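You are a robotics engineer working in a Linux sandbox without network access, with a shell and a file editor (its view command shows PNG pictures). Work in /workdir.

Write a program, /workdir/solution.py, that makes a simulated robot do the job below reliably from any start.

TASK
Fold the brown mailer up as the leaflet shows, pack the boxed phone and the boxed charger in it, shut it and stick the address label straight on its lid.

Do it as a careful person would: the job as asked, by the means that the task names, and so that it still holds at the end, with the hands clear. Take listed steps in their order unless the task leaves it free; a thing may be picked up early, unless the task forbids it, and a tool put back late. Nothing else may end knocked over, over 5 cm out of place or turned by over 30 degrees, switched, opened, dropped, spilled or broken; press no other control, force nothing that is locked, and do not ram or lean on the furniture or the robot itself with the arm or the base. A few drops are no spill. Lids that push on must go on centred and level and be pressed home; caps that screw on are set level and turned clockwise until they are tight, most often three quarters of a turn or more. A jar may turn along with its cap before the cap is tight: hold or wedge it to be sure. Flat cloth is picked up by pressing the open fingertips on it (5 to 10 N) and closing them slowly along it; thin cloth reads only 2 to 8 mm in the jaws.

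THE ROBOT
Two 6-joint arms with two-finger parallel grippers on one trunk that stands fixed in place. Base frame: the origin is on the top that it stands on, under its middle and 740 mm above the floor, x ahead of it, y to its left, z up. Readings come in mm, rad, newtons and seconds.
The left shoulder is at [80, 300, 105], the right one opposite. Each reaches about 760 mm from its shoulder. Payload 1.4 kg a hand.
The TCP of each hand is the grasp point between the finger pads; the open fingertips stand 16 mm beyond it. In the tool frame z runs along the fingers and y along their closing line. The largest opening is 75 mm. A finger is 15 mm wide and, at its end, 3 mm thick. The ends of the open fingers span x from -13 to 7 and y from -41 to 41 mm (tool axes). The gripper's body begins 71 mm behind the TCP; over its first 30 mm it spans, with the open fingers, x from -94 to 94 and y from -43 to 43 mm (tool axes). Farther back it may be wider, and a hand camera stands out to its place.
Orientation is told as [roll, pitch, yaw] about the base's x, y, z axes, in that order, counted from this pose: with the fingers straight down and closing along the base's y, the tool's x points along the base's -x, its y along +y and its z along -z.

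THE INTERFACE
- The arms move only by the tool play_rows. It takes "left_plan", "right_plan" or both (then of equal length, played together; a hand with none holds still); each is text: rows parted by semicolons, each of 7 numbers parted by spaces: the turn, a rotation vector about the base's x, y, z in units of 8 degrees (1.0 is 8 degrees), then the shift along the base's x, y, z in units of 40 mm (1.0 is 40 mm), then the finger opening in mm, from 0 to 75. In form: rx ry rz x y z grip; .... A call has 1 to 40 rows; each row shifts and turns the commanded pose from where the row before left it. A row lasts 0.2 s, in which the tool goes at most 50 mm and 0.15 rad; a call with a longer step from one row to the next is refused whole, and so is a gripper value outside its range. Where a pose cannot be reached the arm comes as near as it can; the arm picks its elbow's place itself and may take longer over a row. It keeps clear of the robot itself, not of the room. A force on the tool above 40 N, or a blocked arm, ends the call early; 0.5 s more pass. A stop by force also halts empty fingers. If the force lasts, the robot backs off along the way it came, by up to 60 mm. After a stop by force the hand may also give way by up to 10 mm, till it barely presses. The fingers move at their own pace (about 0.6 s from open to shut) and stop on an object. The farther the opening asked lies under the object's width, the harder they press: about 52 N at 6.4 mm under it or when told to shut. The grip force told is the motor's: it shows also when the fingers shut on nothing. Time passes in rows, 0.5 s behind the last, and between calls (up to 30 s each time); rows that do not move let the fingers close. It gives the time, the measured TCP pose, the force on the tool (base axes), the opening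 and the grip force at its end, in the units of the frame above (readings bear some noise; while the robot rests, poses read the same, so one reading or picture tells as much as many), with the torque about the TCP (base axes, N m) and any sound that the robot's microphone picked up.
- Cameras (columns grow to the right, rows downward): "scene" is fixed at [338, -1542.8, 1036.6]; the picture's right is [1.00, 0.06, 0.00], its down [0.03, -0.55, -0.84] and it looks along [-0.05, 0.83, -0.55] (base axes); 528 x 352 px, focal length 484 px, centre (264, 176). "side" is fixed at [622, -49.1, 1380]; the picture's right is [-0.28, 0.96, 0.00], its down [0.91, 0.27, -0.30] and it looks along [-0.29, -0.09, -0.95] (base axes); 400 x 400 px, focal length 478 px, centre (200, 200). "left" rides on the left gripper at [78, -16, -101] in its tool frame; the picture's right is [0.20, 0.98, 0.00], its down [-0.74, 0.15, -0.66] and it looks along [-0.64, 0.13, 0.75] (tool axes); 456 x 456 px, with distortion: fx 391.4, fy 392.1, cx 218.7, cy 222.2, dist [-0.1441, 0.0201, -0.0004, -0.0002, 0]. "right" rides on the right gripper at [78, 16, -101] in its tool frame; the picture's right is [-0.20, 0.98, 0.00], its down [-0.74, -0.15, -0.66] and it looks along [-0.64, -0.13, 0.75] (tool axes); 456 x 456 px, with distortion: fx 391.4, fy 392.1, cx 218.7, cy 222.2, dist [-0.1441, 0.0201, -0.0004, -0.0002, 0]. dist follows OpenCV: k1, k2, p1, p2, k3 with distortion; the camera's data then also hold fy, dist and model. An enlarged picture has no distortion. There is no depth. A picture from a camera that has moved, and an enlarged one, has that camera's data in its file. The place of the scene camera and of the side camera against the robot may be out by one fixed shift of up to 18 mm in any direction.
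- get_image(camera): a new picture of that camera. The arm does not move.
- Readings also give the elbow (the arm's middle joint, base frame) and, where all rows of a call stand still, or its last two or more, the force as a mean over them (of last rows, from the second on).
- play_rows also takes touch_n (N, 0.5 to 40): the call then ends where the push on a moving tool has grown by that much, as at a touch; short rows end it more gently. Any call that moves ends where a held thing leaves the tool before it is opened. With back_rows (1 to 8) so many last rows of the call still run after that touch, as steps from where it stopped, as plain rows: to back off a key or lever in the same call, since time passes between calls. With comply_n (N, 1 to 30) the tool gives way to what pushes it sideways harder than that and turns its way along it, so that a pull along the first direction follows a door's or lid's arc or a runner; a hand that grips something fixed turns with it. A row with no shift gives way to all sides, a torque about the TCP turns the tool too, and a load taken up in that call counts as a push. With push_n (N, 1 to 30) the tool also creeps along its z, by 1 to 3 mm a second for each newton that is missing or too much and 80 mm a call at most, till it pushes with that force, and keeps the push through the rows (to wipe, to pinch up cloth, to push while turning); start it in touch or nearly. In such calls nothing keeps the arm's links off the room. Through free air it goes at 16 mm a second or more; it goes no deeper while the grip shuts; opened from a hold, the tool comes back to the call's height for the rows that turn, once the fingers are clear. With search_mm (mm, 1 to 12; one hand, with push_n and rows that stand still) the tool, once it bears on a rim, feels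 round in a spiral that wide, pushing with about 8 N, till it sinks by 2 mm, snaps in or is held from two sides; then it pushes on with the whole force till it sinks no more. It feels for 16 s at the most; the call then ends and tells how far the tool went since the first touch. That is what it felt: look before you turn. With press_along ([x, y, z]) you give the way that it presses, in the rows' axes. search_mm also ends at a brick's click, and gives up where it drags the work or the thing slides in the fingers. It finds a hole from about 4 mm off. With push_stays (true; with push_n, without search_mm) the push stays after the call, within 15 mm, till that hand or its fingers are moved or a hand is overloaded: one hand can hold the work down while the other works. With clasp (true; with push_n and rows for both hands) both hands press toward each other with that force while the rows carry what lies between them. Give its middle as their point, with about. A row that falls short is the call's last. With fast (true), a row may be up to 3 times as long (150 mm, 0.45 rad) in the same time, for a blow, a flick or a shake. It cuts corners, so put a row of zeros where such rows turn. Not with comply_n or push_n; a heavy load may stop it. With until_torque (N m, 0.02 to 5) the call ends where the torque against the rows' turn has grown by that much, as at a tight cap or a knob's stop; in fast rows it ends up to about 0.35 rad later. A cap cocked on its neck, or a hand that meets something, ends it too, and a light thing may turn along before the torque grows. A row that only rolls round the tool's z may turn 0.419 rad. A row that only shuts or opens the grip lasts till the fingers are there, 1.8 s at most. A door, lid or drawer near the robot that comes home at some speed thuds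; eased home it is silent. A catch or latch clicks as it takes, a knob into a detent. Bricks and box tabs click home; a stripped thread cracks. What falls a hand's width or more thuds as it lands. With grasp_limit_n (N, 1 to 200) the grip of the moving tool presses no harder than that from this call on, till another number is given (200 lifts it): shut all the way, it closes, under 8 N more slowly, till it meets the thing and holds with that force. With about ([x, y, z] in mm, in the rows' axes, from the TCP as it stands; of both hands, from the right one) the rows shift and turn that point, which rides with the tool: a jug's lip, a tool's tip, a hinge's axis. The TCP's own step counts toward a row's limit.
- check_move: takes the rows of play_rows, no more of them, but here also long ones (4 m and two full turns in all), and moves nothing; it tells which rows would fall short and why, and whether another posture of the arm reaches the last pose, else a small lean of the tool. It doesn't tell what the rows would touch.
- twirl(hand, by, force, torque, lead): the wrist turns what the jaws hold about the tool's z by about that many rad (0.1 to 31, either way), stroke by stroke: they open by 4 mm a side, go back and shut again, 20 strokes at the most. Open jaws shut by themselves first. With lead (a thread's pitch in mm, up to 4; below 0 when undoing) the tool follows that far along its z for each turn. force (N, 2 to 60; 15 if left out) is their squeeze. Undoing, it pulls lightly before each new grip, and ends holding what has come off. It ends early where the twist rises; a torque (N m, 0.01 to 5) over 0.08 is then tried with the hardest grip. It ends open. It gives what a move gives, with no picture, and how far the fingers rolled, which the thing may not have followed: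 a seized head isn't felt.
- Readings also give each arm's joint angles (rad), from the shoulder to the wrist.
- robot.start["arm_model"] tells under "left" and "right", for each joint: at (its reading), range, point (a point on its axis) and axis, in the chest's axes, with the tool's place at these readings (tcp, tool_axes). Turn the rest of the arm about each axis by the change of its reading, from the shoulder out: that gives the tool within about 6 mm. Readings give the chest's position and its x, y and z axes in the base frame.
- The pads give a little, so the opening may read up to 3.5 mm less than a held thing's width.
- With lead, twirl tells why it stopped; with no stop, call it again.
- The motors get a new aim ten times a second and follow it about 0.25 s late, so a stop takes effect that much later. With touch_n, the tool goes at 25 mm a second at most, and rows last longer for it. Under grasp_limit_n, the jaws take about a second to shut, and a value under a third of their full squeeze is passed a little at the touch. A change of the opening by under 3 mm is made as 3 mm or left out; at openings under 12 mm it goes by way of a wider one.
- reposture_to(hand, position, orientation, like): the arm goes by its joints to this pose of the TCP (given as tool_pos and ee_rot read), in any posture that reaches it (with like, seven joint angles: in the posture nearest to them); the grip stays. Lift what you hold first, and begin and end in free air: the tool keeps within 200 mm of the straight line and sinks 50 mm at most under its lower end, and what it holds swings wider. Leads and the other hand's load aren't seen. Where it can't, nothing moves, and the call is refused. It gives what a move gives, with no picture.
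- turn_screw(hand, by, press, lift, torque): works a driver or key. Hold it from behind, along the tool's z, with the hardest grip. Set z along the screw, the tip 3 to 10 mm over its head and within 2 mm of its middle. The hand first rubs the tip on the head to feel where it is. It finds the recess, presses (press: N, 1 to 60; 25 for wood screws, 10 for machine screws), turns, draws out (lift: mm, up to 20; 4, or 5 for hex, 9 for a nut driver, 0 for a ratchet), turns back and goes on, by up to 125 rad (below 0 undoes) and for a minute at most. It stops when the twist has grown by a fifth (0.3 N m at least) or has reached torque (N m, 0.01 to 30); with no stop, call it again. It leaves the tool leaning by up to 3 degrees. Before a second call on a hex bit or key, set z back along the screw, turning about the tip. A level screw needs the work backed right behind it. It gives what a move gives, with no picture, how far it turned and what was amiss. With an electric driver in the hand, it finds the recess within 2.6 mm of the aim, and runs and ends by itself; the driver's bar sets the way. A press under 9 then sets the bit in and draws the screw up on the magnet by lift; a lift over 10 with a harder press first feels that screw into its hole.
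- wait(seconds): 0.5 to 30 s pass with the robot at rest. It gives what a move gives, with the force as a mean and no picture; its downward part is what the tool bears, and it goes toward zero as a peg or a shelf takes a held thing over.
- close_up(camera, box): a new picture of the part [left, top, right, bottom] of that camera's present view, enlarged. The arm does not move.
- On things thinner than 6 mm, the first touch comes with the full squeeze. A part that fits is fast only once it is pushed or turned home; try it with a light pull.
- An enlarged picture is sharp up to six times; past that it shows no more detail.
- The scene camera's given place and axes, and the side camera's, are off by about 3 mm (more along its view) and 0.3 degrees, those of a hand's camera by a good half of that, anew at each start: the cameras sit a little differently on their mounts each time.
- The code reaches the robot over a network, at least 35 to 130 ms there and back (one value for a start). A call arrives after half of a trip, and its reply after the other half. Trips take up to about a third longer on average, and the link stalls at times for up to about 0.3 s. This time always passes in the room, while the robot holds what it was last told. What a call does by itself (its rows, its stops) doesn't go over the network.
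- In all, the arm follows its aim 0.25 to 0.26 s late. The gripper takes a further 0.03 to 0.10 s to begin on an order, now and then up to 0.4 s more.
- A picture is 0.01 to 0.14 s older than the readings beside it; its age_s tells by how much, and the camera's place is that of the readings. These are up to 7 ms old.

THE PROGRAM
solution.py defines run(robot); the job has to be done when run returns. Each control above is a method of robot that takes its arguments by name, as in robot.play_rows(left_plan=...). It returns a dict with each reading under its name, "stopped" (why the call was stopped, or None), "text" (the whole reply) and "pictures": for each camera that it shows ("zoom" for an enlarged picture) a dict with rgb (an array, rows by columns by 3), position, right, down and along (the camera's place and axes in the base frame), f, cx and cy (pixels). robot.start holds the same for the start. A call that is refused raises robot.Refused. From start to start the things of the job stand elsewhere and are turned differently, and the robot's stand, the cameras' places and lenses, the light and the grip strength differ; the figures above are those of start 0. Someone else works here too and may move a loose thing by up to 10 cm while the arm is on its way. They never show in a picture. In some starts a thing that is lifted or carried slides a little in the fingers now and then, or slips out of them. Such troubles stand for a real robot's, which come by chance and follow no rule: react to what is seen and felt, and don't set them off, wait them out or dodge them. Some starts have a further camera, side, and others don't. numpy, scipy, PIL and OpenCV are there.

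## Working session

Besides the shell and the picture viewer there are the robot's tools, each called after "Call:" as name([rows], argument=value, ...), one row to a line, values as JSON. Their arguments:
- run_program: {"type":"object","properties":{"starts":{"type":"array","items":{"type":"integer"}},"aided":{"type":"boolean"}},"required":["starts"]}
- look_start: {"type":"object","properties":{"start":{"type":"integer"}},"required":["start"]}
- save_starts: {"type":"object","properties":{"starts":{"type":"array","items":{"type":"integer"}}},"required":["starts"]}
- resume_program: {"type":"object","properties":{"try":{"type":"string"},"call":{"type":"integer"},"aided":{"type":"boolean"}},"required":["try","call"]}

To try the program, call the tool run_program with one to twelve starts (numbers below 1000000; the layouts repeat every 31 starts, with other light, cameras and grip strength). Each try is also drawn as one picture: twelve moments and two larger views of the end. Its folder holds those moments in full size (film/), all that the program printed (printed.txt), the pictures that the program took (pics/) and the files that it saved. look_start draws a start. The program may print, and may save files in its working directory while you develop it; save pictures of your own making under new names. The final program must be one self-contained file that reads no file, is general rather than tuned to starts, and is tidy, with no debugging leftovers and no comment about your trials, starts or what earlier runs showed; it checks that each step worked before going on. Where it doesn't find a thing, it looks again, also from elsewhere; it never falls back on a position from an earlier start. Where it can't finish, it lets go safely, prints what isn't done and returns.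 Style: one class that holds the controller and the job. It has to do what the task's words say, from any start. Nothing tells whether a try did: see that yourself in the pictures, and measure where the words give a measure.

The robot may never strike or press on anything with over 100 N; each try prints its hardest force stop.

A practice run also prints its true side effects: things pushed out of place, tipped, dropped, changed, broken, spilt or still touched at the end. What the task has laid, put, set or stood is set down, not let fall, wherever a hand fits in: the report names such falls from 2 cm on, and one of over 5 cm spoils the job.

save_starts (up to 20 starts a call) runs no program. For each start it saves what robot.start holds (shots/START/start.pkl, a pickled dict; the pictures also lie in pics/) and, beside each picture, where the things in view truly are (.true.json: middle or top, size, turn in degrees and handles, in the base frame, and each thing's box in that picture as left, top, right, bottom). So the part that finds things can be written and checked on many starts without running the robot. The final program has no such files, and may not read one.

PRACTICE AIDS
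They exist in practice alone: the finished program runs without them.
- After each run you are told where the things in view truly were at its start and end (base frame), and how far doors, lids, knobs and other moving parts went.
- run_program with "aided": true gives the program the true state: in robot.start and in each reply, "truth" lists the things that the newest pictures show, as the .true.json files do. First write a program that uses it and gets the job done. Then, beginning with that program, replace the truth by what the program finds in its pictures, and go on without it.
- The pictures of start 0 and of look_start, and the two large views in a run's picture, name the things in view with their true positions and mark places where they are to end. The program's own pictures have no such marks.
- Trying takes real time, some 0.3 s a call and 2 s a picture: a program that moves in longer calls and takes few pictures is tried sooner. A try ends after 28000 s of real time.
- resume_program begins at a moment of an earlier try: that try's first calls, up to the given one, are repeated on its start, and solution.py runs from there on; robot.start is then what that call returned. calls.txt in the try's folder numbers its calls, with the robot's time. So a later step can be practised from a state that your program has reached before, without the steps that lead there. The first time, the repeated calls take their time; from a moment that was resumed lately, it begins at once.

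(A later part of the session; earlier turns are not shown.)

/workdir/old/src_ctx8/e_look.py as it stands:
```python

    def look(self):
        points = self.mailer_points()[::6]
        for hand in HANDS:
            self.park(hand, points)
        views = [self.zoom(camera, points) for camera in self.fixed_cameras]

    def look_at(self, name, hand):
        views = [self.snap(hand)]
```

```bash
cd /workdir && cat src/h_job.py src/z_dev.py
```

```text
    # ---------------------------------------------------------------- packing and labelling

    def best_grasp(self, name, hand, grasps, opening, offsets):
        """Which of some grasps on a thing suits a hand best, also when shifted by each offset, and its cost.

        The earlier grasps are preferred.
        """
        if name not in self.things:
            return None, np.inf
        poses = self.things[name] @ shift([(0, 0, 0), *offsets])[:, None] @ grasps
        costs = self.trouble(hand, poses, np.array(self.room_blocks([name])), opening, margin=4).max(0)
        costs += np.arange(len(grasps)) / 5
        best = costs.argmin()
        return Record(grasp=grasps[best], balls=self.balls_at(hand, poses[0, best], opening)), costs[best]

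    def come_near(self, name, hand, near, opening):
        """Take a hand to a pose in a thing's frame, and return that frame as it is seen from there."""
        was = self.things[name]
        self.make_room(hand, [was @ near])
        self.travel(hand, was @ near, opening)
        top = apply(was, [(0, 0, SIZES[name][2])])
        views = [self.snap(hand), *[self.zoom(camera, top, 170) for camera in self.fixed_cameras]]
        require(self.find_thing(name, views, was) and norm(((self.things[name] - was) @ near)[:3, 3]) < 12,
                f'the {name} was moved')
        return self.things[name]

    def take_up(self, name, task, centres, radius):
        """Note that a hand holds a thing, which some balls in the thing's frame stand for."""
        grasp = task.way.fetch.grasp
        self.held = Record(name=name, hand=task.hand, way=task.way, origin=self.things.pop(name) @ grasp,
                           load=vec(*apply(inverse(grasp), centres).T, radius))

    def pack_ways(self, name):
        """Set a boxed thing across the mailer's floor, or on the phone."""
        base, width = CARD + SIZES['phone'][2] * (name != 'phone'), SIZES[name][1]
        for hand, lean in product(HANDS, (0, -10, 10, -20, 20, 30, 40)):
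            roll, along, end = grid((0, -10, 10), (10, 0, 20, -10), SIDES).T
            grasps = tip_pose(tool_axes(90 - 90 * end, lean, roll), vec(along * end, 0, 5))
            fetch, cost = self.best_grasp(name, hand, grasps, width + 19, [(0, 0, 55)])
            for side in SIDES if cost < 2 * GOOD else ():
                def at(height, give, opening=width - 6, then=None):
                    along = apply(fetch.grasp, TIP)[0] * np.sign(fetch.grasp[0, 0])
                    return stop((5, side * (along + 5), height), tool_axes(90 * side, lean), give,
                                opening=opening, then=then)
                stops = [at(95, (10, 12, 0)), at(62, (4, 6, 0)), at(base + 8, (0, 0, 0), then=self.set_down),
                         at(base + 28, (2, 3, 0), width + 12), at(80, (10, 12, 0), width + 12)]
                yield way(stops, cost=cost + abs(lean) / 14, hands=[hand], fetch=fetch)

    def pick_up(self, name, task):
        """Take a boxed thing by its long sides."""
        hand, grasp, (length, width, _) = task.hand, task.way.fetch.grasp, SIZES[name]
        goal = self.come_near(name, hand, raised(backed(grasp, 25), 25), width + 19) @ grasp
        if self.move(hand, backed(goal, 25), goal, step=8) and self.strain(hand, goal, 8, within=1.5):
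            self.move(hand, grip=width - 6, rest=2)
        if self.grasps(hand, name):
            self.take_up(name, task, vec(np.linspace(-0.5, 0.5, 5) * (length - width / 2), 0, 9), width / 2)
        self.move(hand, backed(goal, 25), raised(backed(goal, 25), 35), step=8,
                  grip=None if self.held else width + 19)
        require(self.held, f'the fingers missed the {name}')

    def set_down(self, task):
        """Lower the held thing until it is borne, and let go of it."""
        require(self.held, 'the hand is empty')
        self.move(task.hand, rest=3, push_n=3, press_along=[0, 0, -1])
        name, self.held = self.held.name, None
        self.finished.add(name)
        self.move(task.hand, grip=SIZES[name][1] + 12)

    def pack(self, name, task):
        if not self.held:
            self.pick_up(name, task)
        self.follow(task)

    def find_again(self, name):
        """Find a thing that has been lost from sight; one that has slipped into the mailer may stay there."""
        require(self.seek(name), f'the {name} was not found')
        corners = apply(inverse(self.box) @ self.things[name], grid((-0.5, 0.5), (-0.5, 0.5), [0]) * SIZES[name])
        if name != 'label' and (abs(corners[:, :2]) < (70, 106)).all():
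            self.finished.add(name)
            del self.things[name]

    def label_ways(self):
        """Lay the label on the lid from the end that the fingers hold; the other hand sticks it down."""
        for hand, side, slant in product(HANDS, SIDES, (0, 20)):
            def grasp(tilt, height):
                axes = rotation((0, 0, -side * slant)) @ axes_along(vec(0, side * cos(tilt), -sin(tilt)), (-1, 0, 0))
                return tip_pose(axes, vec(36, -16 * side, height), (0, 0, 16))

            grasps = np.array([grasp(tilt, 73) for tilt in range(25, 50, 5)])
            fetch, cost = self.best_grasp('label', hand, grasps, 26, [(25, -25 * side, 5), PEEL[-1]])
            for tilt, yaw in product((28, 40), (0, 180)) if cost < 2 * GOOD else ():
                frame = flat_pose(0, LABEL_ASIDE, yaw) @ shift((0, 0, 66))

                def at(x, y, z, give=(0, 0, 0), **more):
                    target = frame @ shift((x, -side * y, z)) @ grasp(tilt, 6)
                    return stop(apply(target, TIP), target[:3, :3], give, **more)

                hang = 46 * sin(tilt)
                stops = [at(0, 0, 75, (15, 15, 15)), at(0, 0, hang + 8, firm=8), at(0, 0, hang - 8, firm=8),
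                         at(0, 2, 0, firm=8, then=self.stick), at(0, 2, 5, opening=12, firm=1),
                         at(24, 32, 11, opening=12, firm=1), at(24, 32, 35, (10, 10, 10), opening=12)]
                hold = brace(apply(frame, (-18, 8 * side, 4)), (6, 6), force=5, skip=['lid'], start=3)
                yield way(stops, ['lid'], hold, cost + tilt / 14 - 2 + slant / 20, hands=[hand], fetch=fetch)

    def stick(self, task):
        self.held = None
        with suppress(RuntimeError):
            self.set_hold(task)

    def label(self, task):
        """Pinch the label where it overhangs the feeder, peel it off, and lay it on."""
        if not self.held:
            hand, grasp = task.hand, task.way.fetch.grasp
            frame = self.come_near('label', hand, shift(vec(25, np.copysign(25, grasp[1, 3]), 5)) @ grasp, 30)
            self.move(hand, frame @ grasp, step=6)
            self.strain(hand, frame @ grasp, 8, within=1)
            self.move(hand, grip=0, rest=2)
            self.move(hand, *frame @ shift(PEEL) @ grasp, step=4)
            self.take_up('label', task, [(-20, 0, 70), (15, 0, 70)], 38)
        self.follow(task)

    def rub_ways(self):
        """Press the label down from end to end."""
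        frame = flat_pose(0, LABEL_ASIDE, 0) if self.label_place is None else self.label_place
        for camera, lean in product(range(0, 360, 90), (0, 20)):
            stops = [stop(apply(frame, (x, 0, z)), tool_axes(camera, lean), (0, 10, 25), opening=30 * (camera % 180 == 0))
                     for x in range(-36, 37, 18) for z in (76, 59, 76)]
            stops[-1].then = lambda task: self.finished.add('rubbing')
            yield way([stop(stops[0].place + (0, 0, 30), stops[0].axes, (10, 10, 25)), *stops], ['lid'],
                      cost=lean / 10 + camera % 180 / 45)

    # ---------------------------------------------------------------- the job

    def stages(self):
        """The steps in their order; those of one stage are best done with the mailer in one place."""
        def step(name, ways, done, run=self.follow, weight=5, thing=None):
            return Record(name=name, ways=lambda: list(ways()), done=done, run=run, weight=weight, thing=thing,
                          tries=0, moves=0)

        def fold(name, ways, hinge, least, weight=5, covered=lambda: False):
            new = step(name, ways, lambda: self.folds[hinge] > least - 3 * new.tries or covered(), weight=weight)
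            return new

        yield [fold('raise the front wall', self.front_ways, 'front', 54)]
        yield [fold('raise the back wall', self.back_ways, 'back', 45),
               *[fold(f'crease the {WALLS[end]} wall', partial(self.crease_ways, end), WALLS[end], 83, 3 + 2 * end)
                 for end in (-1, 1)]]
        boxes, costs, _ = self.carries()
        for side in sorted(SIDES, key=lambda side: min(costs + self.outlook([*self.side_ways(side)], boxes, 9))):
            yield [*[fold(f'fold a {WALLS[end]} ear in', partial(self.ear_ways, end, side), (WALLS[end] + ' ear', side),
                          75, covered=lambda: self.folds['outer', side] > 25) for end in SIDES],
                   step('roll a side wall in', partial(self.side_ways, side), lambda: ('inner', side) in self.fast,
                        partial(self.roll, side), 9)]
        yield [fold('fold the flap', self.flap_ways, 'flap', 54),
               *[fold('fold a wing', partial(self.wing_ways, side), ('wing', side), 80) for side in SIDES]]
        yield [*[step(f'pack the {name}', partial(self.pack_ways, name), partial(self.finished.issuperset, [name]),
                      partial(self.pack, name), 9, name) for name in ('phone', 'charger')],
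               step('shut the lid', self.shut_ways, lambda: self.is_shut(self.folds), weight=12),
               step('stick the label on', self.label_ways, lambda: self.label_place is not None, self.label, 20, 'label'),
               step('press the label down', self.rub_ways, lambda: 'rubbing' in self.finished, weight=0)]

    def attempt(self, step, later):
        """Make one try at a step and look at the outcome, or else find what it needs or move the mailer for it."""
        if step.thing and step.thing not in self.things and not self.held:
            return self.find_again(step.thing)
        ways = [self.held.way] if self.held else step.ways()
        task = self.best_task(ways, self.box, 5)
        cost = task.cost + np.sum(self.prospect(later, self.box[None], 5))
        if cost > GOOD * (1 + step.moves) and step.moves < 6:
            bring = self.find_place(ways, later, min(cost, 2 * HOPELESS))
            if bring:
                step.moves += 1
                return bring()
        require(task.cost < HOPELESS, 'the arms find no way to do it')
        step.run(task)
        self.look(task.way.skip)
        step.tries += 1

    def back_off(self):
        """Draw back each hand that is at the mailer or at a thing."""
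        self.anchor(*HANDS)
        for hand in HANDS:
            if gaps(self.balls_now(hand)[:4], self.surroundings()).min() < 20:
                self.withdraw(hand, 50)

    def do_stage(self, stage):
        """Work on the first step of a stage that isn't seen to be done, until there is none."""
        setbacks = []
        while todo := [step for step in stage if not step.done()]:
            require(todo[0].tries < 6, f'cannot {todo[0].name}: six tries failed')
            require(len(setbacks) < 8, f'cannot {todo[0].name}: {setbacks and setbacks[-1]}')
            try:
                self.attempt(todo[0], todo[1:])
            except (RuntimeError, self.robot.Refused) as failure:
                setbacks.append(failure)
                with suppress(RuntimeError):
                    self.back_off()
                    self.look(HINGES)

    def let_go(self):
        """Put a held thing back where it was taken from, and take both hands clear."""
        self.back_off()
        if self.held:
            hand, origin = self.held.hand, self.held.origin
            self.travel(hand, raised(origin, 60))
            self.move(hand, origin, step=6)
            self.held = None
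            self.move(hand, grip=self.opening(hand) + 15)
            self.withdraw(hand, 60)

    def undone(self):
        parts = {'folding the mailer': all(('inner', side) in self.fast for side in SIDES),
                 'packing the phone': 'phone' in self.finished, 'packing the charger': 'charger' in self.finished,
                 'shutting the mailer': self.is_shut(self.folds),
                 'sticking the label on straight': 'rubbing' in self.finished and abs(wrap(yaw_of(self.label_place), 180)) < 6}
        return [part for part, done in parts.items() if not done]

    def work(self):
        try:
            self.survey()
            for stage in self.stages():
                self.do_stage(stage)
        except (RuntimeError, self.robot.Refused) as failure:
            print(f'Giving up: {failure}.')
            with suppress(RuntimeError, self.robot.Refused):
                self.let_go()
        if self.undone():
            print(f'Not done: {", ".join(self.undone())}.')


def run(robot):
    MailerJob(robot).work()

import pickle, base64, traceback, zlib, time
np.set_printoptions(precision=1, suppress=True, linewidth=200)
SKIP=('left_','right_','time','chest','right joints','left joints','hardest press','stops so far')
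NAMES={'front wall':'front','back wall':'back','lid':'lid','tuck flap':'flap'}
for w,s_ in(('left',-1),('right',1)):
    NAMES.update({w+' front ear':('front ear',s_),w+' back ear':('back ear',s_),w+' outer wall':('outer',s_),w+' wall top':('rim',s_),w+' inner wall':('inner',s_)})
TN={'phone':'boxed phone','charger':'boxed charger','label':'address label','feeder':'label feeder'}
def short(k): return k if isinstance(k,str) else ''.join(w[0] for w in k[0].split())+'+-'[k[1]<0]
def true_state(truth,near):
    m=truth['brown mailer']; y=yaw_of(near); F={}
    for k,t in truth.items():
        if 'now' in t: F[NAMES.get(k) or (('wing',-1 if 'left' in k else 1) if 'left' in k or 'right' in k else 'flap')]=t['now'] or 0.
    return flat_pose(m['centre'][0],m['centre'][1],y+wrap(m['yaw']-90-y,180)),F
def xyy(M): return np.r_[M[:2,3],yaw_of(M)]
class Proxy:
    def __init__(s,robot,dev): s.r,s.d=robot,dev; s.start=robot.start; s.Refused=robot.Refused
    def __getattr__(s,name):
        def call(**k):
            r=getattr(s.r,name)(**k); s.d.n+=1; s.d.note(r); return r
        return call
class Dev(MailerJob):
    def __init__(s,robot):
        s.f=open('log.txt','w'); s.rec=[]; s.n=0; s.truth={}; s.shown=0; s.dry='dry' in vars(type(robot)); robot=Proxy(robot,s)
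        if 'STATE' in globals():
            s.__dict__.update(pickle.loads(zlib.decompress(base64.b64decode(STATE)))); s.robot=robot; s.reading=robot.start; s.sheet=s.flat_sheet()
        else:
            if NOSIDE: robot.start=dict(robot.start,pictures={k:v for k,v in robot.start['pictures'].items() if k!='side'})
            MailerJob.__init__(s,robot)
        globals()['print']=lambda *a,p=print,**k: p(*a,**k) if k else s.log('NOTE',*a)
        s.note(robot.start)
    def log(s,*a): print(*a,file=s.f,flush=True)
    def at(s): return f"#{s.n} {s.reading['time']:.0f}s"
    def note(s,r):
        for t in r.get('truth',[]) or []: s.truth[t['name'].replace('brown mailer ','')]=dict(t,at=s.n)
    def take(s,r):
        MailerJob.take(s,r)
        extra=[l for l in r['text'].split('\n') if not l.startswith(SKIP) and 'changed by as much' not in l and l.strip()]
        key=re.sub(r'[-\d.]+','',' '.join(extra)); same=key==getattr(s,'key',''); s.key=key
        if extra and not same: s.log('   >>',s.at(),' | '.join(extra).replace(', approached as far as the arm can','').replace('; the commanded pose is now the measured one','').replace(' (the readings are from after the stop)','')[:200])
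    def view(s,cam,p):
        s.rec.append(dict(cam=cam,pic=dict(p,rgb=cv2.imencode('.png',p['rgb'][:,:,::-1])[1]),n=s.n,r={k:v for k,v in s.reading.items() if k not in('pictures','text','truth','arm_model')},truth=dict(s.truth),box=s.box,folds=dict(s.folds),things=dict(s.things),edge=s.edge,err=dict(s.errors),wall=s.wall))
        return MailerJob.view(s,cam,p)
    def angles(s,tag=''):
        if 'brown mailer' not in s.truth: return s.log(f'  E{s.at()}',tag,xyy(s.box),' '.join(f'{short(k)}={v:.0f}' for k,v in s.folds.items() if abs(v)>3))
        B,F=true_state(s.truth,s.box); d=xyy(s.box)-xyy(B); d[2]=wrap(d[2])
        old=getattr(s,'F1',{}); s.F1=dict(F); s.F0=dict(F)
        s.log(f'  T{s.at()}',tag,xyy(B).round(),*['err',d.round()]*bool(norm(d)>2.5),*['TILT',s.truth['brown mailer']['tilt']]*bool(s.truth['brown mailer']['tilt']),' '.join(f"{short(k)}={F[k]:.0f}"+(f'({s.folds[k]-F[k]:+.0f})' if abs(s.folds[k]-F[k])>4.5 else '') for k in HINGES if k in F and max(abs(F[k]-old.get(k,0)),abs(s.folds[k]-F[k])-2)>2.5))
    def misses(s):
        out=[]
        for n,F in s.things.items():
            T=s.truth.get(TN.get(n))
            if T and n!='feeder': out.append(f"{n} {np.r_[F[:2,3]-T['centre'][:2],wrap(yaw_of(F)-T['yaw']+90*(n=='label'),180)]}")
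        return ' '.join(out)
    def mark(s,name):
        s.wait(0.5)
        st={k:v for k,v in s.__dict__.items() if k not in('robot','f','rec','reading','shown','sheet','dry','step','trace','backdrop')}; st['backdrop']=s.backdrop
        st['cameras']={k:dict(v,rgb=np.zeros(v['rgb'].shape,np.uint8)) for k,v in s.cameras.items()}
        open(f'mark_{name}.txt','w').write(f'{s.n}\n'+base64.b64encode(zlib.compress(pickle.dumps(st))).decode())
    def sync(s,things=()):
        s.box,F=true_state(s.truth,s.box); s.folds.update(F)
        for n in things:
            x=s.truth.get(TN[n])
            if x: s.things[n]=flat_pose(*x['centre'][:2],x['yaw']-90*(n=='label')+90*(n!='label' and x['size'][1]>x['size'][0]))
            if n=='label': s.things['feeder']=s.things['label']@shift((-LABEL_ON_FEEDER,0,0))
    def survey(s):
        if s.box is not None: return
        MailerJob.survey(s); s.angles('survey'); s.log('  edge',round(s.edge),'wall',round(s.wall),s.misses())
    def calibrate(s,views,reaches):
        r=MailerJob.calibrate(s,views,reaches)
        if len(r)<len(views)-2: s.log('  calib',len(r),len(views))
        return r
    def track(s,*a):
        r=MailerJob.track(s,*a); s.q.append(f'{r[0]:.2f}'); return r
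    def look(s,touched=()):
        s.q=[]
        try: MailerJob.look(s,touched)
        finally: s.angles('q'+','.join(s.q) if len(s.q)>1 or s.q<['0.80'] else '')
        if s.label_place is not None:
            t=s.truth.get('address label'); s.log('  label',xyy(s.label_place),*([] if not t else [apply(inverse(true_state(s.truth,s.box)[0]),t['centre']),wrap(t['yaw']-s.truth['brown mailer']['yaw'],180),t['tilt']]))
    def moved_by(s,view):
        r=MailerJob.moved_by(s,view)
        if r>400: s.log('  moved_by',s.at(),round(r))
        return r
    def seek(s,name):
        s.log('  seek',name,s.at()); r=MailerJob.seek(s,name); s.log('  ->',r,s.at(),s.misses()); return r
    def find_thing(s,name,views,near=None):
        r=MailerJob.find_thing(s,name,views,near)
        if near is not None: s.log('  at',s.at(),r,s.misses().split(name)[-1].split(']')[0],*(['moved',xyy(inverse(near)@s.things[name])] if r and norm(xyy(inverse(near)@s.things[name]))>4 else []))
        return r
    def carry(s,grips,boxes):
        s.log(s.at(),'carry',*[f'{h[0]}{apply(g,TIP).round()}' for h,g in grips.items()],'to',xyy(boxes[-1]).round()); return MailerJob.carry(s,grips,boxes)
    def peek(s,tag,hand):
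        s.zoom('side',s.mailer_points()[::6]) if getattr(s,'where','')!='label' else [s.zoom(k,s.tip(hand)[None],90) for k in ('side','scene')]; R=s.box[:3,:3].T
        s.log(f"   {s.at()} {tag} {hand[0]}{apply(inverse(s.box),s.tip(hand)).round()} lag{(R@s.lag(hand)).round()} F{(R@s.force(hand)).round()} w{s.opening(hand):.0f}",s.changes())
    def changes(s):
        if 'brown mailer' not in s.truth: return ''
        B,F=true_state(s.truth,s.box); old=getattr(s,'F0',{}); d=xyy(inverse(s.box)@B); out=[f'box{d.round()}']*bool(norm(d)>2.5)+[f'{short(k)}={v:.0f}' for k,v in F.items() if abs(v-old.get(k,0))>1.5]
        s.F0={**old,**{k:v for k,v in F.items() if abs(v-old.get(k,0))>1.5}}
        if getattr(s,'where','')=='label': t=s.truth['address label']; out.append(f"L{apply(inverse(B),t['centre']).round()} {wrap(t['yaw']-90-yaw_of(B),180):.0f} t{t['tilt']}")
        return ' '.join(out+['TILT']*bool(s.truth['brown mailer']['tilt']))
    def set_hold(s,task):
        MailerJob.set_hold(s,task); h=OTHER[task.hand]; d=rotate(inverse(s.box),s.tip(h)-apply(task.hold,TIP))
        if norm(d[:2])>4.5: s.log(f'   hold skid {d.round()}')
        if norm(s.force(h))>29 or PEEK: s.log('   hold F',s.force(h))
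    def bear(s,*a):
        s.loud=PEEK>1; MailerJob.bear(s,*a); s.loud=False
    def label(s,task):
        s.loud=PEEK>1; s.where='label'; MailerJob.label(s,task); s.where=''; s.loud=False
    def latch(s,task):
        s.loud='latch'; s.trace=[]; s.brief(task.hand); MailerJob.latch(s,task); s.loud=False
        if len(s.trace)>5: s.log('   latch',' | '.join(s.trace))
    def brief(s,hand): s.trace.append(f"{apply(inverse(s.box),s.tip(hand))[1:].round()} F{s.force(hand)[2]:.0f} w{s.opening(hand):.1f}")
    def move(s,hand,*a,**k):
        r=MailerJob.move(s,hand,*a,**k)
        if getattr(s,'loud',0)=='latch':
            s.brief(hand)
            if len(s.trace)%4==3 and 'click' not in s.heard and 'brown mailer' in s.truth: s.zoom(s.fixed_cameras[0],s.mailer_points()[::6]); s.trace.append(s.changes()); s.trace[-2:]=[' '.join(s.trace[-2:])]
        elif getattr(s,'loud',0): s.peek('mv',hand)
        return r
    def follow(s,task):
        s.tries+=1; s.loud=False
        if s.tries>TRIES: raise KeyboardInterrupt
        H=task.hold; s.log(s.at(),'do',task.hand[0],f'cost {task.cost:.1f}/{task.way.cost:.1f}',*([] if H is None else ['hold',apply(inverse(task.box)@H,TIP).round(),'z',(inverse(task.box)@H)[:3,2]]))
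        for k,at in enumerate(task.way.stops):
            if (at.firm or at.then or s.k in ALL) and (PEEK or s.k in ALL):
                def then(task,old=at.then,k=k):
                    if old: old(task)
                    s.peek(f's{k}',task.hand)
                task.way.stops[k]=Record(**dict(vars(at),then=then))
        MailerJob.follow(s,task)
    def attempt(s,step,later):
        if step is not getattr(s,'step',None):
            s.step=None; s.mark(f'{getattr(s,"k",0)+1:02}'); s.k=getattr(s,'k',0)+1; s.log(f'== {s.k}',step.name,s.at()); s.tries=0; s.step=step
            if s.k>LAST: raise KeyboardInterrupt
        try: MailerJob.attempt(s,step,later)
        except Exception as e: s.log('  SETBACK',s.at(),tb()[4:]); raise
PEEK=False; TRIES=9; LAST=99; ALL=(); NOSIDE=()
def exp(c): c.work()
def tb():
    import sys; e=sys.exc_info(); return 'EXC '+repr(e[1])[:200]+' '+'>'.join(f'{f.name}:{f.lineno}' for f in traceback.extract_tb(e[2])[1:])
def run(robot):
    c=Dev(robot); t=time.time()
    try: exp(c)
    except BaseException: c.log(tb())
    finally: c.log('end',c.at(),f'real {time.time()-t:.0f} cpu {time.process_time():.0f}'); pickle.dump(c.rec,open('rec.pkl','wb'))
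```

```bash
cd /workdir && cat src/e_look.py src/e_find.py
```

```text
    # ---------------------------------------------------------------- keeping track of the mailer

    def state(self):
        """The mailer's place, its turn and its folds as one row of numbers."""
        return np.r_[self.box[:2, 3], yaw_of(self.box), [self.folds[name] for name in HINGES]]

    def silhouettes(self, view, states):
        """The pixels of a view's tones that the mailer covers, for each of some states."""
        boxes, folds = unpack(states)
        faces = [self.project(view, apply(boxes @ panel, vec(*np.transpose(PANELS[name][3]), z)))[0]
                 for name, panel in panel_poses(folds).items() for z in (0, CARD)]
        for corners in zip(*[np.int32(4 * face - 6) for face in faces]):
            mask = np.zeros(view.tone.shape, np.uint8)
            for face in corners:
                cv2.fillPoly(mask, [face], 1, shift=4)
            yield mask

    def learn_tone(self, view):
        """Note a camera's tone of card, and return where its view has that tone on other things than the mailer."""
        mask = next(self.silhouettes(view, self.state()[None]))
        tones = view.tone[(mask > 0) & np.isfinite(view.tone)]
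        if len(tones) > 100 or view.camera not in self.tones:
            self.tones[view.camera] = np.median(tones) if len(tones) else np.nan
        alike = (abs(view.tone - self.tones[view.camera]) < 0.8) & (cv2.dilate(mask, np.ones((5, 5))) == 0)
        return Record(camera=view.camera, focal=view.focal, centre=view.centre, alike=alike)

    def card_map(self, view):
        """The area of card that each pixel shows; below zero for other things, and zero where it can't be told."""
        tone = view.tone - self.tones[view.camera]
        card = np.float32(np.nan_to_num(np.clip(np.minimum(5 * tone + 3, 4 - 2 * tone), -1, 1)))
        for old in self.backdrop:
            if old.camera == view.camera:
                scale = view.focal / old.focal
                warp = np.c_[np.diag(scale), (view.centre - 1.5 - scale * (old.centre - 1.5)) / 4]
                card[(cv2.warpAffine(np.float32(old.alike), warp, card.shape[::-1]) > 0.1) & (card > 0)] = 0
        feeder = self.things.get('feeder', self.box)
        if norm((feeder - view.eye)[:2, 3]) < norm((self.box - view.eye)[:2, 3]):
            corners = apply(feeder, grid((-0.55, 0.85), (-0.55, 0.55), (0, 1)) * SIZES['feeder'])
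            hull = cv2.convexHull(np.int32(self.project(view, corners)[0] / 4))
            card = np.maximum(card, cv2.fillConvexPoly(np.full_like(card, -1), hull, 0))
        size = 4 * norm((self.box - view.eye)[:3, 3]) / view.focal.mean()
        return cv2.GaussianBlur(card, (0, 0), 2.5 / size) * size ** 2

    def overlap(self, view, card, states):
        """How much card the mailer covers in a view, for each of some states."""
        return np.array([cv2.mean(card, mask)[0] * cv2.countNonZero(mask) for mask in self.silhouettes(view, states)])

    def inner_edges(self, view, state):
        """The length of a state's edges of card before card that a view shows, less those that it fails to show."""
        outline = self.mailer_outline(view, *unpack(state))
        strength, pixels, outward = self.contrast(view, outline, (-1.5, 0, 1.5), 2.0)
        seen = np.isfinite(strength.max(1))
        spots = pixels[seen] / norm(outward).mean()
        lengths = 9 / np.exp(-cdist(spots, spots, 'sqeuclidean') / 25).sum(1) * (outline.shade[seen] > 0)
        return lengths @ (np.clip(strength[seen].max(1), 0, 1) - 0.5)

    def evolve(self, score, states, loose, count=70):
        """The state with the highest score, by differential evolution of the loose parts of some states."""
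        states = np.clip(states, LEAST, MOST)
        states = states[np.argsort(-score(states))[:count]]
        scores, random = score(states), self.random
        for _ in range(count):
            leaders = states[random.choice(np.argsort(-scores)[:count // 6], count)]
            steps = leaders - states + random.permutation(states) - random.permutation(states)
            steps *= random.uniform(0.4, 0.9, (count, 1)) * (
                random.random(steps.shape) < random.uniform(0.2, 1.2, (count, 1)))
            trials = np.clip(states + steps + loose * random.normal(0, 0.4, steps.shape), LEAST, MOST)
            gains = score(trials) - scores
            states[gains > 0], scores = trials[gains > 0], scores + np.maximum(gains, 0)
        return states[scores.argmax()]

    def track(self, views, expected, touched):
        """How well some views, from 0 to 1, show the mailer in the state that suits them best, and that state.

        The silhouettes give most of it, and the inner edges the panels that stand before other card.
        """
        fast = self.fast.union(LID[1:] if self.is_shut(unpack(self.last_seen)[1]) else ())
        free = np.array([True] * 3 + [name not in fast for name in HINGES])
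        loose = free & ([True] * 3 + [name in (*touched, 'lid', 'flap') for name in HINGES])
        stiffness, cards = np.r_[5, 5, 5, np.where(loose, 20, 70)[3:]], [self.card_map(view) for view in views]
        axes = np.eye(len(free))

        def score(states):
            covered = sum(self.overlap(view, card, states) for view, card in zip(views, cards))
            return covered - np.sqrt(abs(states - expected)) @ stiffness

        wild, old = self.random.random((2, 700, 1))
        states = np.where(loose & (old < 0.3), np.r_[expected[:3], self.last_seen[3:]], expected)
        states += self.random.normal(0, 35 - 23 * axes[2], states.shape) * (self.random.random(states.shape) < wild * loose)
        state = self.evolve(score, states, loose)
        for axis in np.vstack([axes[free]] * 2):
            states = np.clip(state + np.outer(np.arange(-14, 15) * abs(np.arange(-14, 15)) / 2, axis), LEAST, MOST)
            state = states[score(states).argmax()]
        for axis in axes[3:][loose[3:]]:
            states = np.unique(np.clip(state + np.outer(np.arange(-180, 180, 4), axis), LEAST, MOST), axis=0)
            scores = score(states)
            state = max((scores[k] + 6 * sum(self.inner_edges(view, states[k]) for view in views), *states[k])
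                        for k in np.flatnonzero(scores > scores.max() - 400))[1:]

        def outline(view, change=np.zeros(free.sum())):
            return self.mailer_outline(view, *unpack(state + change @ axes[free]))

        state = np.clip(state + self.fit(views, outline, (1.5 + 1.5 * loose)[free], (4, 2.5))[0] @ axes[free], LEAST, MOST)
        pixels = self.project(views[0], self.mailer_points(*unpack(state)))[0]
        within = ((pixels > 0) & (pixels < views[0].colour.shape[1::-1])).all(1).mean()
        support = self.support(views, outline, 3)
        return support.sum() / max(60, len(support)) * min(1, within + 0.15), state

    def look(self, touched=()):
        """See how the mailer lies and is folded. Where that stays in doubt, look wider, and from a hand as well."""
        expected, fits = self.state(), []
        for attempt, guess in enumerate((expected, expected, self.last_seen)):
            box = unpack(guess)[0]
            points = np.vstack([self.mailer_points(box, unpack(state)[1])[::8] for state in (expected, self.last_seen)])
            self.clear_view(points)
            views = [self.zoom(camera, points, 160 if attempt else 60) for camera in self.fixed_cameras]
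            if attempt or len(views) < 2:
                views += self.watch(points, attempt == 2)
            fits.append((*self.track(views, guess, HINGES if attempt else touched), views))
            if fits[-1][0] > 0.75:
                break
        support, state, views = max(fits, key=lambda fit: fit[0])
        require(support > 0.5, 'the mailer cannot be made out')
        self.last_seen, (self.box, self.folds) = state, unpack(state)
        if self.is_shut(self.folds):
            frame = self.match_thing('stuck label', views, self.box)
            if frame is not None and (abs(apply(inverse(self.box), frame[:3, 3])) < (50, 80, 1)).all():
                self.label_place = inverse(self.box) @ frame

    @staticmethod
    def is_shut(folds):
        return folds['lid'] > 82

    def in_place(self):
        """Whether the mailer still lies where it was last seen."""
        view = self.zoom(self.fixed_cameras[0], self.mailer_points()[::6], 100)
        return self.moved_by(view) < 1500

    def moved_by(self, view):
        shifts = grid(*[(0, -15, 15, -40, 40, -80, 80)] * 2) @ np.eye(2, len(LEAST))
        covered = self.overlap(view, np.maximum(self.card_map(view), 0), self.state() + shifts)
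        return covered.max() - covered[0]

    # ---------------------------------------------------------------- finding things

    def find_blank(self, view):
        """Take the flat blank to be where a view shows it, and return whether it does."""
        self.box = flat_pose(250, 0, 0)
        for xs, ys, yaws, span in ((range(-120, 140, 20), range(-480, 500, 20), range(0, 360, 8), 16),
                                   (range(-18, 19, 6), range(-18, 19, 6), range(-8, 9, 2), 6)):
            motions = self.box @ flat_pose(*grid(xs, ys, yaws).T) @ inverse(self.box)
            best = self.search([view], lambda _: self.mailer_outline(view, self.box, {}), motions, span)[0]
            self.box = best @ self.box
        support = self.support([view], lambda _: self.mailer_outline(view, self.box, {}), 6)
        return len(support) > 100 and support.mean() > 0.5

    def sight(self, view, reaches):
        """The mailer's pose in a camera's frame, and the weights that its six numbers deserve."""
        seen = inverse(view.eye) @ self.box
        spread = (3, 3, 3, 12, 12, 12) if view.camera in HANDS else (0.4, 0.4, 1, 12, 12, 12)
        change, information = self.fit(
            [view], lambda _, change: self.mailer_outline(view, view.eye @ from_six(change) @ seen, self.folds),
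            spread, reaches)
        seen = from_six(change) @ seen
        support = self.support([view], lambda _: self.mailer_outline(view, view.eye @ seen, self.folds))
        doubt = np.linalg.inv(information + 1e-4 * np.eye(6)) + np.diag(np.repeat((0.1, 0.6), 3) ** 2)
        return seen, np.linalg.cholesky(np.linalg.inv(doubt)).T * (len(support) > 40 and support.mean() > 0.6)

    def calibrate(self, views, reaches):
        """Find the errors of the arms and the cameras, and the mailer's pose, that agree best with the views."""
        sights = [self.sight(view, reaches) for view in views]
        box, doubts = self.box, [DOUBTS[kind] for _, kind in self.errors]

        def misses(numbers):
            self.box = box @ flat_pose(*numbers[:3])
            self.errors = dict(zip(self.errors, numbers[3:].reshape(-1, 6)))
            shifts = [rotate(eye_of(self.cameras[name]), self.errors[name, 'fixed camera'][3:])
                      for name in self.fixed_cameras]
            seen = [weights @ six_numbers(inverse(self.eye(view)) @ self.box @ inverse(place))
                    for view, (place, weights) in zip(views, sights)]
            return np.concatenate([*[miss / (1 + miss @ miss / 20) ** 0.25 for miss in seen], numbers[:3] / 100,
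                                   numbers[3:] / np.ravel(doubts), (shifts[0] - shifts[-1]) / 6])

        misses(least_squares(misses, np.concatenate([(0, 0, 0), *self.errors.values()]), max_nfev=6).x)
        for view in views:
            view.eye = self.eye(view)
        return [view for view, (_, weights) in zip(views, sights) if weights.any()]

    def viewpoints(self, hand, points, count):
        """Unlike postures well over the table, in which a hand's camera sees many of some points."""
        x, y, z, *turns = self.random.uniform((160, -330, 95, 0, -45, -50), (490, 330, 240, 360, 40, 50), (30000, 6)).T
        poses = tip_pose(tool_axes(*turns), vec(x, y + points[:, 1].mean(), z))
        poses = poses[(self.solve(hand, poses)[1] > 10) & (norm(poses[:, :2, 3] - self.arms[hand].foot[:2]) > 240)]
        poses = poses[:2000]
        poses = poses[self.trouble(hand, poses, self.surroundings(), 0, self.balls_now(OTHER[hand]), 10) == 0]
        require(len(poses), f'the {hand} hand finds no place to look from')
        local = apply(inverse(poses @ self.hand_camera[hand]), points)
        x, y = np.moveaxis(local[..., :2] / np.maximum(local[..., 2:], 1), -1, 0)
        worth = np.minimum(0.7, ((abs(x) < 0.52) & (y > -0.52) & (y < 0.3) & (local[..., 2] < 550)).mean(1))
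        joints, chosen, unlike = self.solve(hand, poses)[0], [], np.full(len(poses), 3.0)
        for _ in range(count):
            chosen.append(np.argmax(worth ** 1.5 * unlike))
            unlike = np.minimum(unlike, norm((joints - joints[chosen[-1]]) * (2, 2, 2, 1.5, 1.5, 0.5)))
        return poses[sorted(chosen, key=lambda k: joints[k, 5])]

    def watch(self, points, turn=0):
        """A view of some points from a free hand, the nearer one in even turns; none if it can't get there."""
        hands, views = sorted(self.free_hands(), key=lambda hand: -OUTWARD[hand] * points[:, 1].mean()), []
        hand = hands[turn % len(hands)]
        with suppress(RuntimeError):
            self.travel(hand, self.viewpoints(hand, points, 1)[0], 0)
            views.append(self.snap(hand))
        return views

    def find_edge(self, views, ends, way, distances):
        """How far from a line, in the given direction, the views show an edge of the table; None if they don't."""
        way = vec(*way, 0)
        far = self.search(views, lambda _: self.edge_outline(*ends), shift(np.outer(distances, way)), 6)[0, :3, 3] @ way

        def outline(_, change=(0,)):
            return self.edge_outline(*(ends + (far + change[0]) * way[:2]))

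        far += self.fit(views, outline, [10], (8, 4))[0][0]
        support = self.support(views, outline, 8)
        return far if len(support) > 15 and support.mean() > 0.6 else None

    def find_table(self, views):
        """Find the table's front edge, and its left end, where the wall stands."""
        self.edge = self.find_edge(views, [(0, -650), (0, self.wall)], (1, 0), range(250, 600, 4)) or self.edge
        self.wall = self.find_edge(views, [(min(self.edge, 600), 0), (-50, 0)], (0, 1), range(400, 1000, 4)) or self.wall

    def settle_thing(self, name, views, frame):
        """Lay a thing's outline on the edges near a pose; returns how well the views show it there, and its pose."""
        motions = frame @ flat_pose(*grid(*[range(-15, 16, 3)] * 2, range(-16, 17, 4)).T) @ inverse(frame)
        frame = self.search(views, lambda view: self.thing_outline(name, frame, view, 16), motions, 4)[0] @ frame

        def outline(view, change=(0, 0, 0)):
            return self.thing_outline(name, frame @ flat_pose(*change), view)

        frame = frame @ flat_pose(*self.fit(views, outline, (6, 6, 6), (6, 3))[0])
        strengths = np.hstack([self.contrast(view, outline(view), np.linspace(-2, 2, 5), 2.0)[0] for view in views])
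        return np.clip(np.nan_to_num(strengths).max(1), 0, 1).mean(), frame

    def match_thing(self, name, views, near=None):
        """The pose in which some views show a thing, on the whole table or near a pose; None if they don't."""
        frame, sweep = WORLD, grid(range(40, 460, 12), range(-850, 620, 12), range(0, 360, 18))
        if near is not None:
            frame, sweep = near, grid(*[range(-130, 131, 10)] * 2, range(-84, 85, 12))
        frames, fits = self.search(views, lambda _: self.thing_outline(name, frame, None, 16),
                                   frame @ flat_pose(*sweep.T) @ inverse(frame), 9) @ frame, []
        for _ in range(6):
            fits.append(self.settle_thing(name, views, frames[0]))
            frames = frames[norm(apply(frames, (50, 0, 0)) - apply(frames[0], (50, 0, 0)))
                            + norm((frames - frames[0])[:, :3, 3]) > 40]
        support, frame = max(fits, key=lambda fit: fit[0])
        return frame if support > 0.7 else None

    def find_thing(self, name, views, near=None):
        """Note where some views show a thing, or forget its place; returns whether they show it."""
        frame = self.match_thing(name, views, near)
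        self.things.pop(name, None)
        if frame is not None:
            self.things[name] = frame
            if name == 'label':
                self.things['feeder'] = frame @ shift((-LABEL_ON_FEEDER, 0, 0))
        return frame is not None

    def seek(self, name):
        """Look for a thing on one stretch of the table after another, first from afar and then from the hands."""
        views, stretches = [], [grid(range(80, 400, 40), range(y - 150, y + 151, 50), [20]) for y in (-500, 300, -100)]
        for points in stretches:
            self.clear_view(points)
            views += [self.zoom(camera, points, 150) for camera in self.fixed_cameras]
            if self.find_thing(name, views):
                return True
        for points in stretches * 2:
            views += self.watch(points)
            if self.find_thing(name, views):
                return True
        return False

    def study_blank(self):
        """Learn the arms' and the cameras' errors from views of the blank, and return whether it lay still."""
        points = self.mailer_points()[::6]
        self.clear_view(points)
        views = [self.zoom(camera, points) for camera in self.fixed_cameras]
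        for hand in HANDS:
            for viewpoint in self.viewpoints(hand, points, 8):
                with suppress(RuntimeError):
                    self.travel(hand, viewpoint, 0)
                    views.append(self.snap(hand))
            self.park(hand, points)
        self.calibrate(views, (30, 20, 12, 6, 3))
        good = self.calibrate(views, (10, 5, 3))
        for view in views:
            self.learn_tone(view)
        self.find_table(views)
        return len(good) > len(views) / 2 and self.in_place()

    def survey(self):
        """Find the blank, learn the errors from it, and find the table's edge and the things."""
        first = views = [self.view(camera, self.cameras[camera]) for camera in self.fixed_cameras]
        for _ in range(3):
            if any(map(self.find_blank, views)):
                self.find_table(views)
                if self.study_blank():
                    break
            self.clear_view(grid(range(100, 400, 40), range(-400, 401, 50), [0]))
            first = views = [self.snap(camera) for camera in self.fixed_cameras]
        else:
            raise RuntimeError('the flat mailer was not found')
        views = first + [self.snap(camera) for camera in self.fixed_cameras]
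        for view in views:
            view.eye = self.eye(view)
        self.backdrop = [self.learn_tone(view) for view in views]
        self.find_table(views)
        for name in ('phone', 'charger', 'label'):
            if not self.find_thing(name, views):
                self.seek(name)
        self.last_seen = self.state()
```

```bash
cd /workdir && cat src/d_see.py; cat mk.sh lg.sh stp.sh; ls runs/096* runs/099* ; cat runs/099*/log.txt | cut -c1-150
```

```text
    # ---------------------------------------------------------------- pictures

    def view(self, camera, picture):
        """A picture as the logarithms of its colours, at twice its size and blank where the robot is in the way."""
        rgb, focal, centre = picture['rgb'], vec(picture['f'], picture.get('fy', picture['f'])), vec(picture['cx'], picture['cy'])
        if 'dist' in picture:
            lens = np.array([[focal[0], 0, centre[0]], [0, focal[1], centre[1]], [0, 0, 1]])
            rgb = cv2.undistort(rgb, lens, np.array(picture['dist'], float))
        colour = cv2.resize(np.log(cv2.GaussianBlur(rgb.astype(np.float32), (0, 0), 0.7) + 6), None, fx=2, fy=2)
        view = Record(camera=camera, colour=colour, focal=2 * focal, centre=2 * centre, given=eye_of(picture),
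                      joints=self.joints(camera) if camera in HANDS else None)
        view.eye = self.eye(view)
        pixels = grid(*[np.arange(4, size, 8) for size in colour.shape[:2]])[:, ::-1]
        rays = rotate(view.eye, vec(*((pixels - view.centre) / view.focal).T, 1))
        stands = [(-z / 4, 0, z, 50 if z < 60 else 25) for z in range(0, 900, 30)]
        stands += [(*self.arms[hand].foot[:2], z, 42) for hand in HANDS for z in (10, 60, 110, 160)]
        robot = hidden(view.eye[:3, 3], rays, np.vstack([stands, *map(self.balls_now, HANDS)]))
        robot = robot.reshape(len(range(4, len(colour), 8)), -1).astype(np.uint8)
        colour[cv2.resize(robot, colour.shape[1::-1], interpolation=cv2.INTER_NEAREST) > 0] = np.nan
        colour[[0, -1]] = colour[:, [0, -1]] = np.nan
        view.tone = cv2.resize(colour @ BROWN, None, fx=0.25, fy=0.25, interpolation=cv2.INTER_AREA)
        return view

    def eye(self, view):
        """Where the camera of a view truly stood."""
        if view.camera not in HANDS:
            return view.given @ from_six(self.errors[view.camera, 'fixed camera'])
        return self.correction(view.camera, view.joints) @ view.given @ from_six(self.errors[view.camera, 'hand camera'])

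    def snap(self, camera):
        return self.view(camera, self.robot.get_image(camera=camera)['pictures'][camera])

    def zoom(self, camera, points, margin=30.0):
        """An enlarged view of some points by a fixed camera."""
        picture = self.cameras[camera]
        size = np.array(picture['rgb'].shape[1::-1])
        local = apply(inverse(eye_of(picture)), points)
        pixels = picture['f'] * local[:, :2] / local[:, 2:] + (picture['cx'], picture['cy'])
        share = ((np.ptp(pixels, axis=0) / 2 + picture['f'] * margin / local[:, 2].mean()) / size).max()
        half = size * np.clip(share, 1 / 12, 1 / 2)
        middle = np.clip((pixels.min(0) + pixels.max(0)) / 2, half, size - half)
        reply = self.robot.close_up(camera=camera, box=[int(k) for k in (*middle - half, *middle + half)])
        return self.view(camera, reply['pictures']['zoom'])

    def park(self, hand, points, blocks=None, balls=None):
        """Take a hand to where it hides the least of some points from the fixed cameras, clear of blocks and balls."""
        heading, radius, height = grid(np.arange(-10, 100, 15) * OUTWARD[hand], (190, 250, 320), (170, 230, 290)).T
        places = self.arms[hand].foot + vec(radius * cos(heading), radius * sin(heading), height)
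        axes = tool_axes(heading + 180, (radius + 1.6 * height - 470) / 7)
        poses = np.array([self.tool(hand), *tip_pose(axes, places)])
        joints = self.solve(hand, poses)[0]
        shade = [hidden(eye, points - eye, self.balls(hand, poses, joints, self.grip[hand])).mean(-1)
                 for eye in (eye_of(self.cameras[camera])[:3, 3] for camera in self.fixed_cameras)]
        trouble = self.trouble(hand, poses, self.surroundings() if blocks is None else blocks, self.grip[hand],
                               self.balls_now(OTHER[hand]) if balls is None else balls, 15)
        best = np.argmin(np.dot((20, 10)[:len(shade)], shade) + norm(joints - joints[0]) / 2 + trouble / 20)
        if best:
            with suppress(RuntimeError):
                self.travel(hand, poses[best])

    def clear_view(self, points):
        for hand in HANDS:
            self.park(hand, points)

    # ---------------------------------------------------------------- outlines

    @staticmethod
    def flat_sheet():
        """Points on the edges of all panels, and a map of which panel lies at each half millimetre of the blank."""
        chart, edges = np.full((1300, 1300), 255, np.uint8), []
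        for panel, (*_, corners) in enumerate(PANELS.values()):
            cv2.fillPoly(chart, [np.int32(2 * np.array(corners)[:, ::-1] + 650)], panel)
            edges += [(*point, *way, panel) for point, way in zip(*along_lines([*corners, corners[0]], 5))]
        edges = np.array(edges)
        return Record(chart=chart, points=edges[:, :3], ways=edges[:, 3:6], panel=edges[:, 6].astype(int))

    def mailer_points(self, box=None, folds=None):
        panels = np.array(list(panel_poses({**self.folds, **(folds or {})}).values()))[self.sheet.panel]
        return apply(self.box if box is None else box, rotate(panels, self.sheet.points) + panels[:, :3, 3])

    def mailer_outline(self, view, box, folds):
        """The edges of the faces that a camera sees, with their insides to the left."""
        sheet, eye = self.sheet, view.eye[:3, 3]
        panels = box @ np.array(list(panel_poses(folds).values()))
        eyes = apply(inverse(panels), eye)
        facing = np.sign(eyes[sheet.panel, 2])
        own = panels[sheet.panel]
        points = rotate(own, sheet.points + np.cross(sheet.ways, WORLD[2, :3]) + vec(0, 0, CARD * (facing > 0))) + own[:, :3, 3]
        ways, sight = rotate(own, sheet.ways) * facing[:, None], unit(points - eye)

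        def depths(probes):
            """How far behind each probe every panel lies in the line of sight; infinite where it does not."""
            rays = apply(inverse(panels), probes) - eyes[:, None]
            part = (CARD / 2 - eyes[:, None, 2]) / (rays[..., 2] + 1e-9)
            x, y = np.moveaxis(np.clip(2 * (eyes[:, None] + part[..., None] * rays) + 650, 0, 1299).astype(int), -1, 0)[:2]
            return np.where(sheet.chart[x, y] == np.arange(len(panels))[:, None], (part - 1) * norm(probes - eye), np.inf)

        across = unit(np.cross(sight, ways))
        within, beyond = depths(points - 1.5 * across), depths(points + 3 * across).min(0)
        within[sheet.panel, np.arange(len(points))] = np.inf
        seen = (within.min(0) > -1) & (beyond > 8)
        return Record(points=points, ways=ways, seen=seen, tint=BROWN * np.isinf(beyond)[:, None],
                      shade=np.isfinite(beyond) / 0.3)

    @staticmethod
    def thing_outline(name, frame, view=None, spacing=5.0):
        """The edges of a thing's top; the charger is blue all round, so its near edges show at its foot."""
        lines = [(*point, *way, *tint) for corners, tint in LOOKS[name]
                 for point, way in zip(*along_lines(corners, spacing))]
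        points, ways, tint = np.split(np.array(lines), 3, 1)
        points, ways = apply(frame, points), rotate(frame, ways)
        near = view and name == 'charger' and np.cross(ways, view.eye[:3, 3] - points)[:, 2] < 0
        return Record(points=points + vec(0, 0, np.where(near, 0, SIZES[name][2])), ways=ways, tint=tint,
                      seen=np.ones(len(lines), bool), shade=np.zeros(len(lines)))

    @staticmethod
    def edge_outline(*corners):
        points, ways = along_lines(corners, 8)
        return Record(points=points, ways=ways, tint=np.tile(CREAM, (len(points), 1)), seen=np.ones(len(points), bool),
                      shade=np.zeros(len(points)))

    # ---------------------------------------------------------------- matching outlines to pictures

    @staticmethod
    def project(view, points):
        local = apply(inverse(view.eye), points)
        scale = view.focal / np.maximum(local[..., 2:], 1)
        return scale * local[..., :2] + view.centre, scale

    def contrast(self, view, outline, offsets, span, motion=WORLD):
        """How well the colours step across an outline shifted outward by each offset; NaN where it isn't seen.

        Also returns the outline's pixels and the pixel step of one millimetre outward.
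        """
        points = apply(motion, outline.points)
        pixels, scale = self.project(view, points)
        ahead = unit(self.project(view, apply(motion, outline.points + outline.ways))[0] - pixels)
        outward = scale * vec(-ahead[..., 1], ahead[..., 0])
        colours = []
        for side in (-1, 0, 1):
            spots = pixels[..., None, :] + outward[..., None, :] * (
                np.array(offsets)[:, None] + side * np.maximum(span, 3 / scale[..., None, :1]))
            spots = np.clip(spots, 0, np.subtract(view.colour.shape[1::-1], 1)).astype(int)
            colours.append(view.colour[spots[..., 1], spots[..., 0]])
        strength = (((colours[0] - colours[2]) * outline.tint[:, None]).sum(-1)
                    + outline.shade[:, None] * np.ptp(np.array(colours) @ BRIGHT, axis=0))
        return np.where(outline.seen[:, None], strength, np.nan), pixels, outward

    def support(self, views, outline, slack=2.0):
        """The contrast, from 0 to 1, at each point of an outline that one of the views shows."""
        offsets = np.linspace(-slack, slack, 5)
        found = np.concatenate([self.contrast(view, outline(view), offsets, 2.0)[0].max(1) for view in views])
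        return np.clip(found[np.isfinite(found)], 0, 1)

    def search(self, views, outline, motions, span):
        """Some motions in the order of how well they take an outline to where the views show it."""
        scores = np.zeros(len(motions))
        for view in views:
            edges = outline(view)
            few = np.flatnonzero(edges.seen & (edges.shade == 0))
            edges = Record(**{key: part[few[::1 + len(few) // 60]] for key, part in vars(edges).items()})
            for first in range(0, len(motions), 2000):
                strength = self.contrast(view, edges, [0], span, motions[first:first + 2000])[0]
                scores[first:first + 2000] += np.nansum(np.clip(strength, -0.5, 1) - 0.2, (1, 2))
        return motions[np.argsort(-scores)]

    def fit(self, views, outline, spread, reaches):
        """The change, of about the given spread, that lays `outline(view, change)` on the edges in the views.

        Also returns how much the edges tell about it, as the inverse of its covariance.
        """
        change, prior = np.zeros(len(spread)), np.diag(np.asarray(spread, float) ** -2)
        for reach in reaches:
            slopes, misses, weights = [], [], []
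            offsets = np.linspace(-reach, reach, 1 + 2 * min(30, int(2 * reach)))
            for view in views:
                strength, pixels, outward = self.contrast(view, outline(view, change), offsets, max(1.5, reach / 8))
                best = (np.nan_to_num(strength) * np.exp(-0.5 * (offsets / reach) ** 2)).argmax(1)
                peak = strength[np.arange(len(best)), best]
                found = (peak > 0.35) & (np.isfinite(strength).mean(1) > 0.6)
                moved = [self.project(view, outline(view, change + 0.2 * way).points)[0] for way in np.eye(len(change))]
                slopes.append((((moved - pixels) * outward).sum(-1) / 0.2 / (outward ** 2).sum(-1).clip(1e-9)).T[found])
                misses.append(offsets[best][found])
                weights.append(np.minimum(peak[found], 1))
            slope, miss, weight = map(np.concatenate, (slopes, misses, weights))
            step = np.zeros(len(change))
            for width in np.geomspace(reach, max(1, reach / 5), 6):
                trust = weight / (1 + ((miss - slope @ step) / width) ** 2) / max(2, reach / 2) ** 2
                information = slope.T @ (slope * trust[:, None])
                step = np.linalg.solve(information + prior, slope.T @ (trust * miss) - prior @ change)
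            change = change + step
        return change, information
#!/bin/bash
# mk.sh experiment.py [mark file]
cd /workdir; cat src/[a-y]_*.py src/z_dev.py $1 > solution.py
if [ -n "$2" ]; then echo "STATE='$(tail -1 $2)'" >> solution.py; echo "resume $(dirname $2) call $(head -1 $2)"; fi
python3 -m py_compile solution.py
#!/bin/bash
# lg.sh run-prefix [grep pattern]
for d in /workdir/runs/$1*; do echo "--- $(basename $d)"; cut -c1-${W:-170} $d/log.txt | sed 's/\. / /g; s/\.\]/]/g; s/  */ /g; s/\[ /[/g' | grep -E "${2:-.}"; done
#!/bin/bash
# stp.sh RUN_start step... : the log of these steps
d=$1; shift; for k in "$@"; do awk -v k="$k" '/^== /{p=($2==k)} p' /workdir/runs/$d/log.txt | cut -c1-${W:-150} | sed 's/\. / /g; s/\.\]/]/g; s/  */ /g; s/\[ /[/g' | grep -v "^EXC\|^end"; done
runs/096_start157:
calls.txt
film
film.png
log.txt
pics
printed.txt
rec.pkl
solution.py

runs/099_start157:
calls.txt
film
film.png
log.txt
pics
printed.txt
rec.pkl
solution.py
(84,94)(124,54) [-102.   76.] F[-1.  2.] w56.8 g0 91/36.5/10.5 tab 56.2 112.6 
(84,78)(114,50) [-97.  65.] F[-1.  5.] w41.6 g2 91/56.3/10.8 tab 42.9 92.2 
(91,68)(111,50) [-101.   61.] F[-5.  9.] w27.6 g5 90/67.9/16.0 tab 38.5 73.6 
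   >> #224 566s stopped in row 2 (left hand): the held thing left the tool
(94,57)(110,46) [-101.   54.] F[-12.  17.] w18.0 g12 91/82.2/58.4 tab 61.0 15.9 
(95,51)(110,43) [-101.   51.] F[-10.  20.] w17.8 g10 91/87.4/60.5 tab 67.6 10.6 
push [-101.   50.] F[-10.  21.] w18.0 g11 91/89.7/58.9 tab 68.2 9.9 
(88,30)(111,28) [-98.  27.] F[-0. -2.] w21.8 g2 89/90.4/72.8 tab 83.1 4.1 
roll [-100.   26.] F[-1.  5.] w22.8 g5 90/88.5/75.4 tab 83.8 3.8 
hard [-104.   25.] F[-6. 14.] w9.2 g54 90/68.8/111.2 tab 101.8 3.4 
   >> #245 590s heard: click, click
6N [-105.   23.] F[-3. 10.] w10.6 g7 90/79.5/100.8 tab 101.8 2.2 CLICK
EXC KeyboardInterrupt() exp:2084>cycle:2077>st:2059
end #246 590s real 86 cpu 1
```

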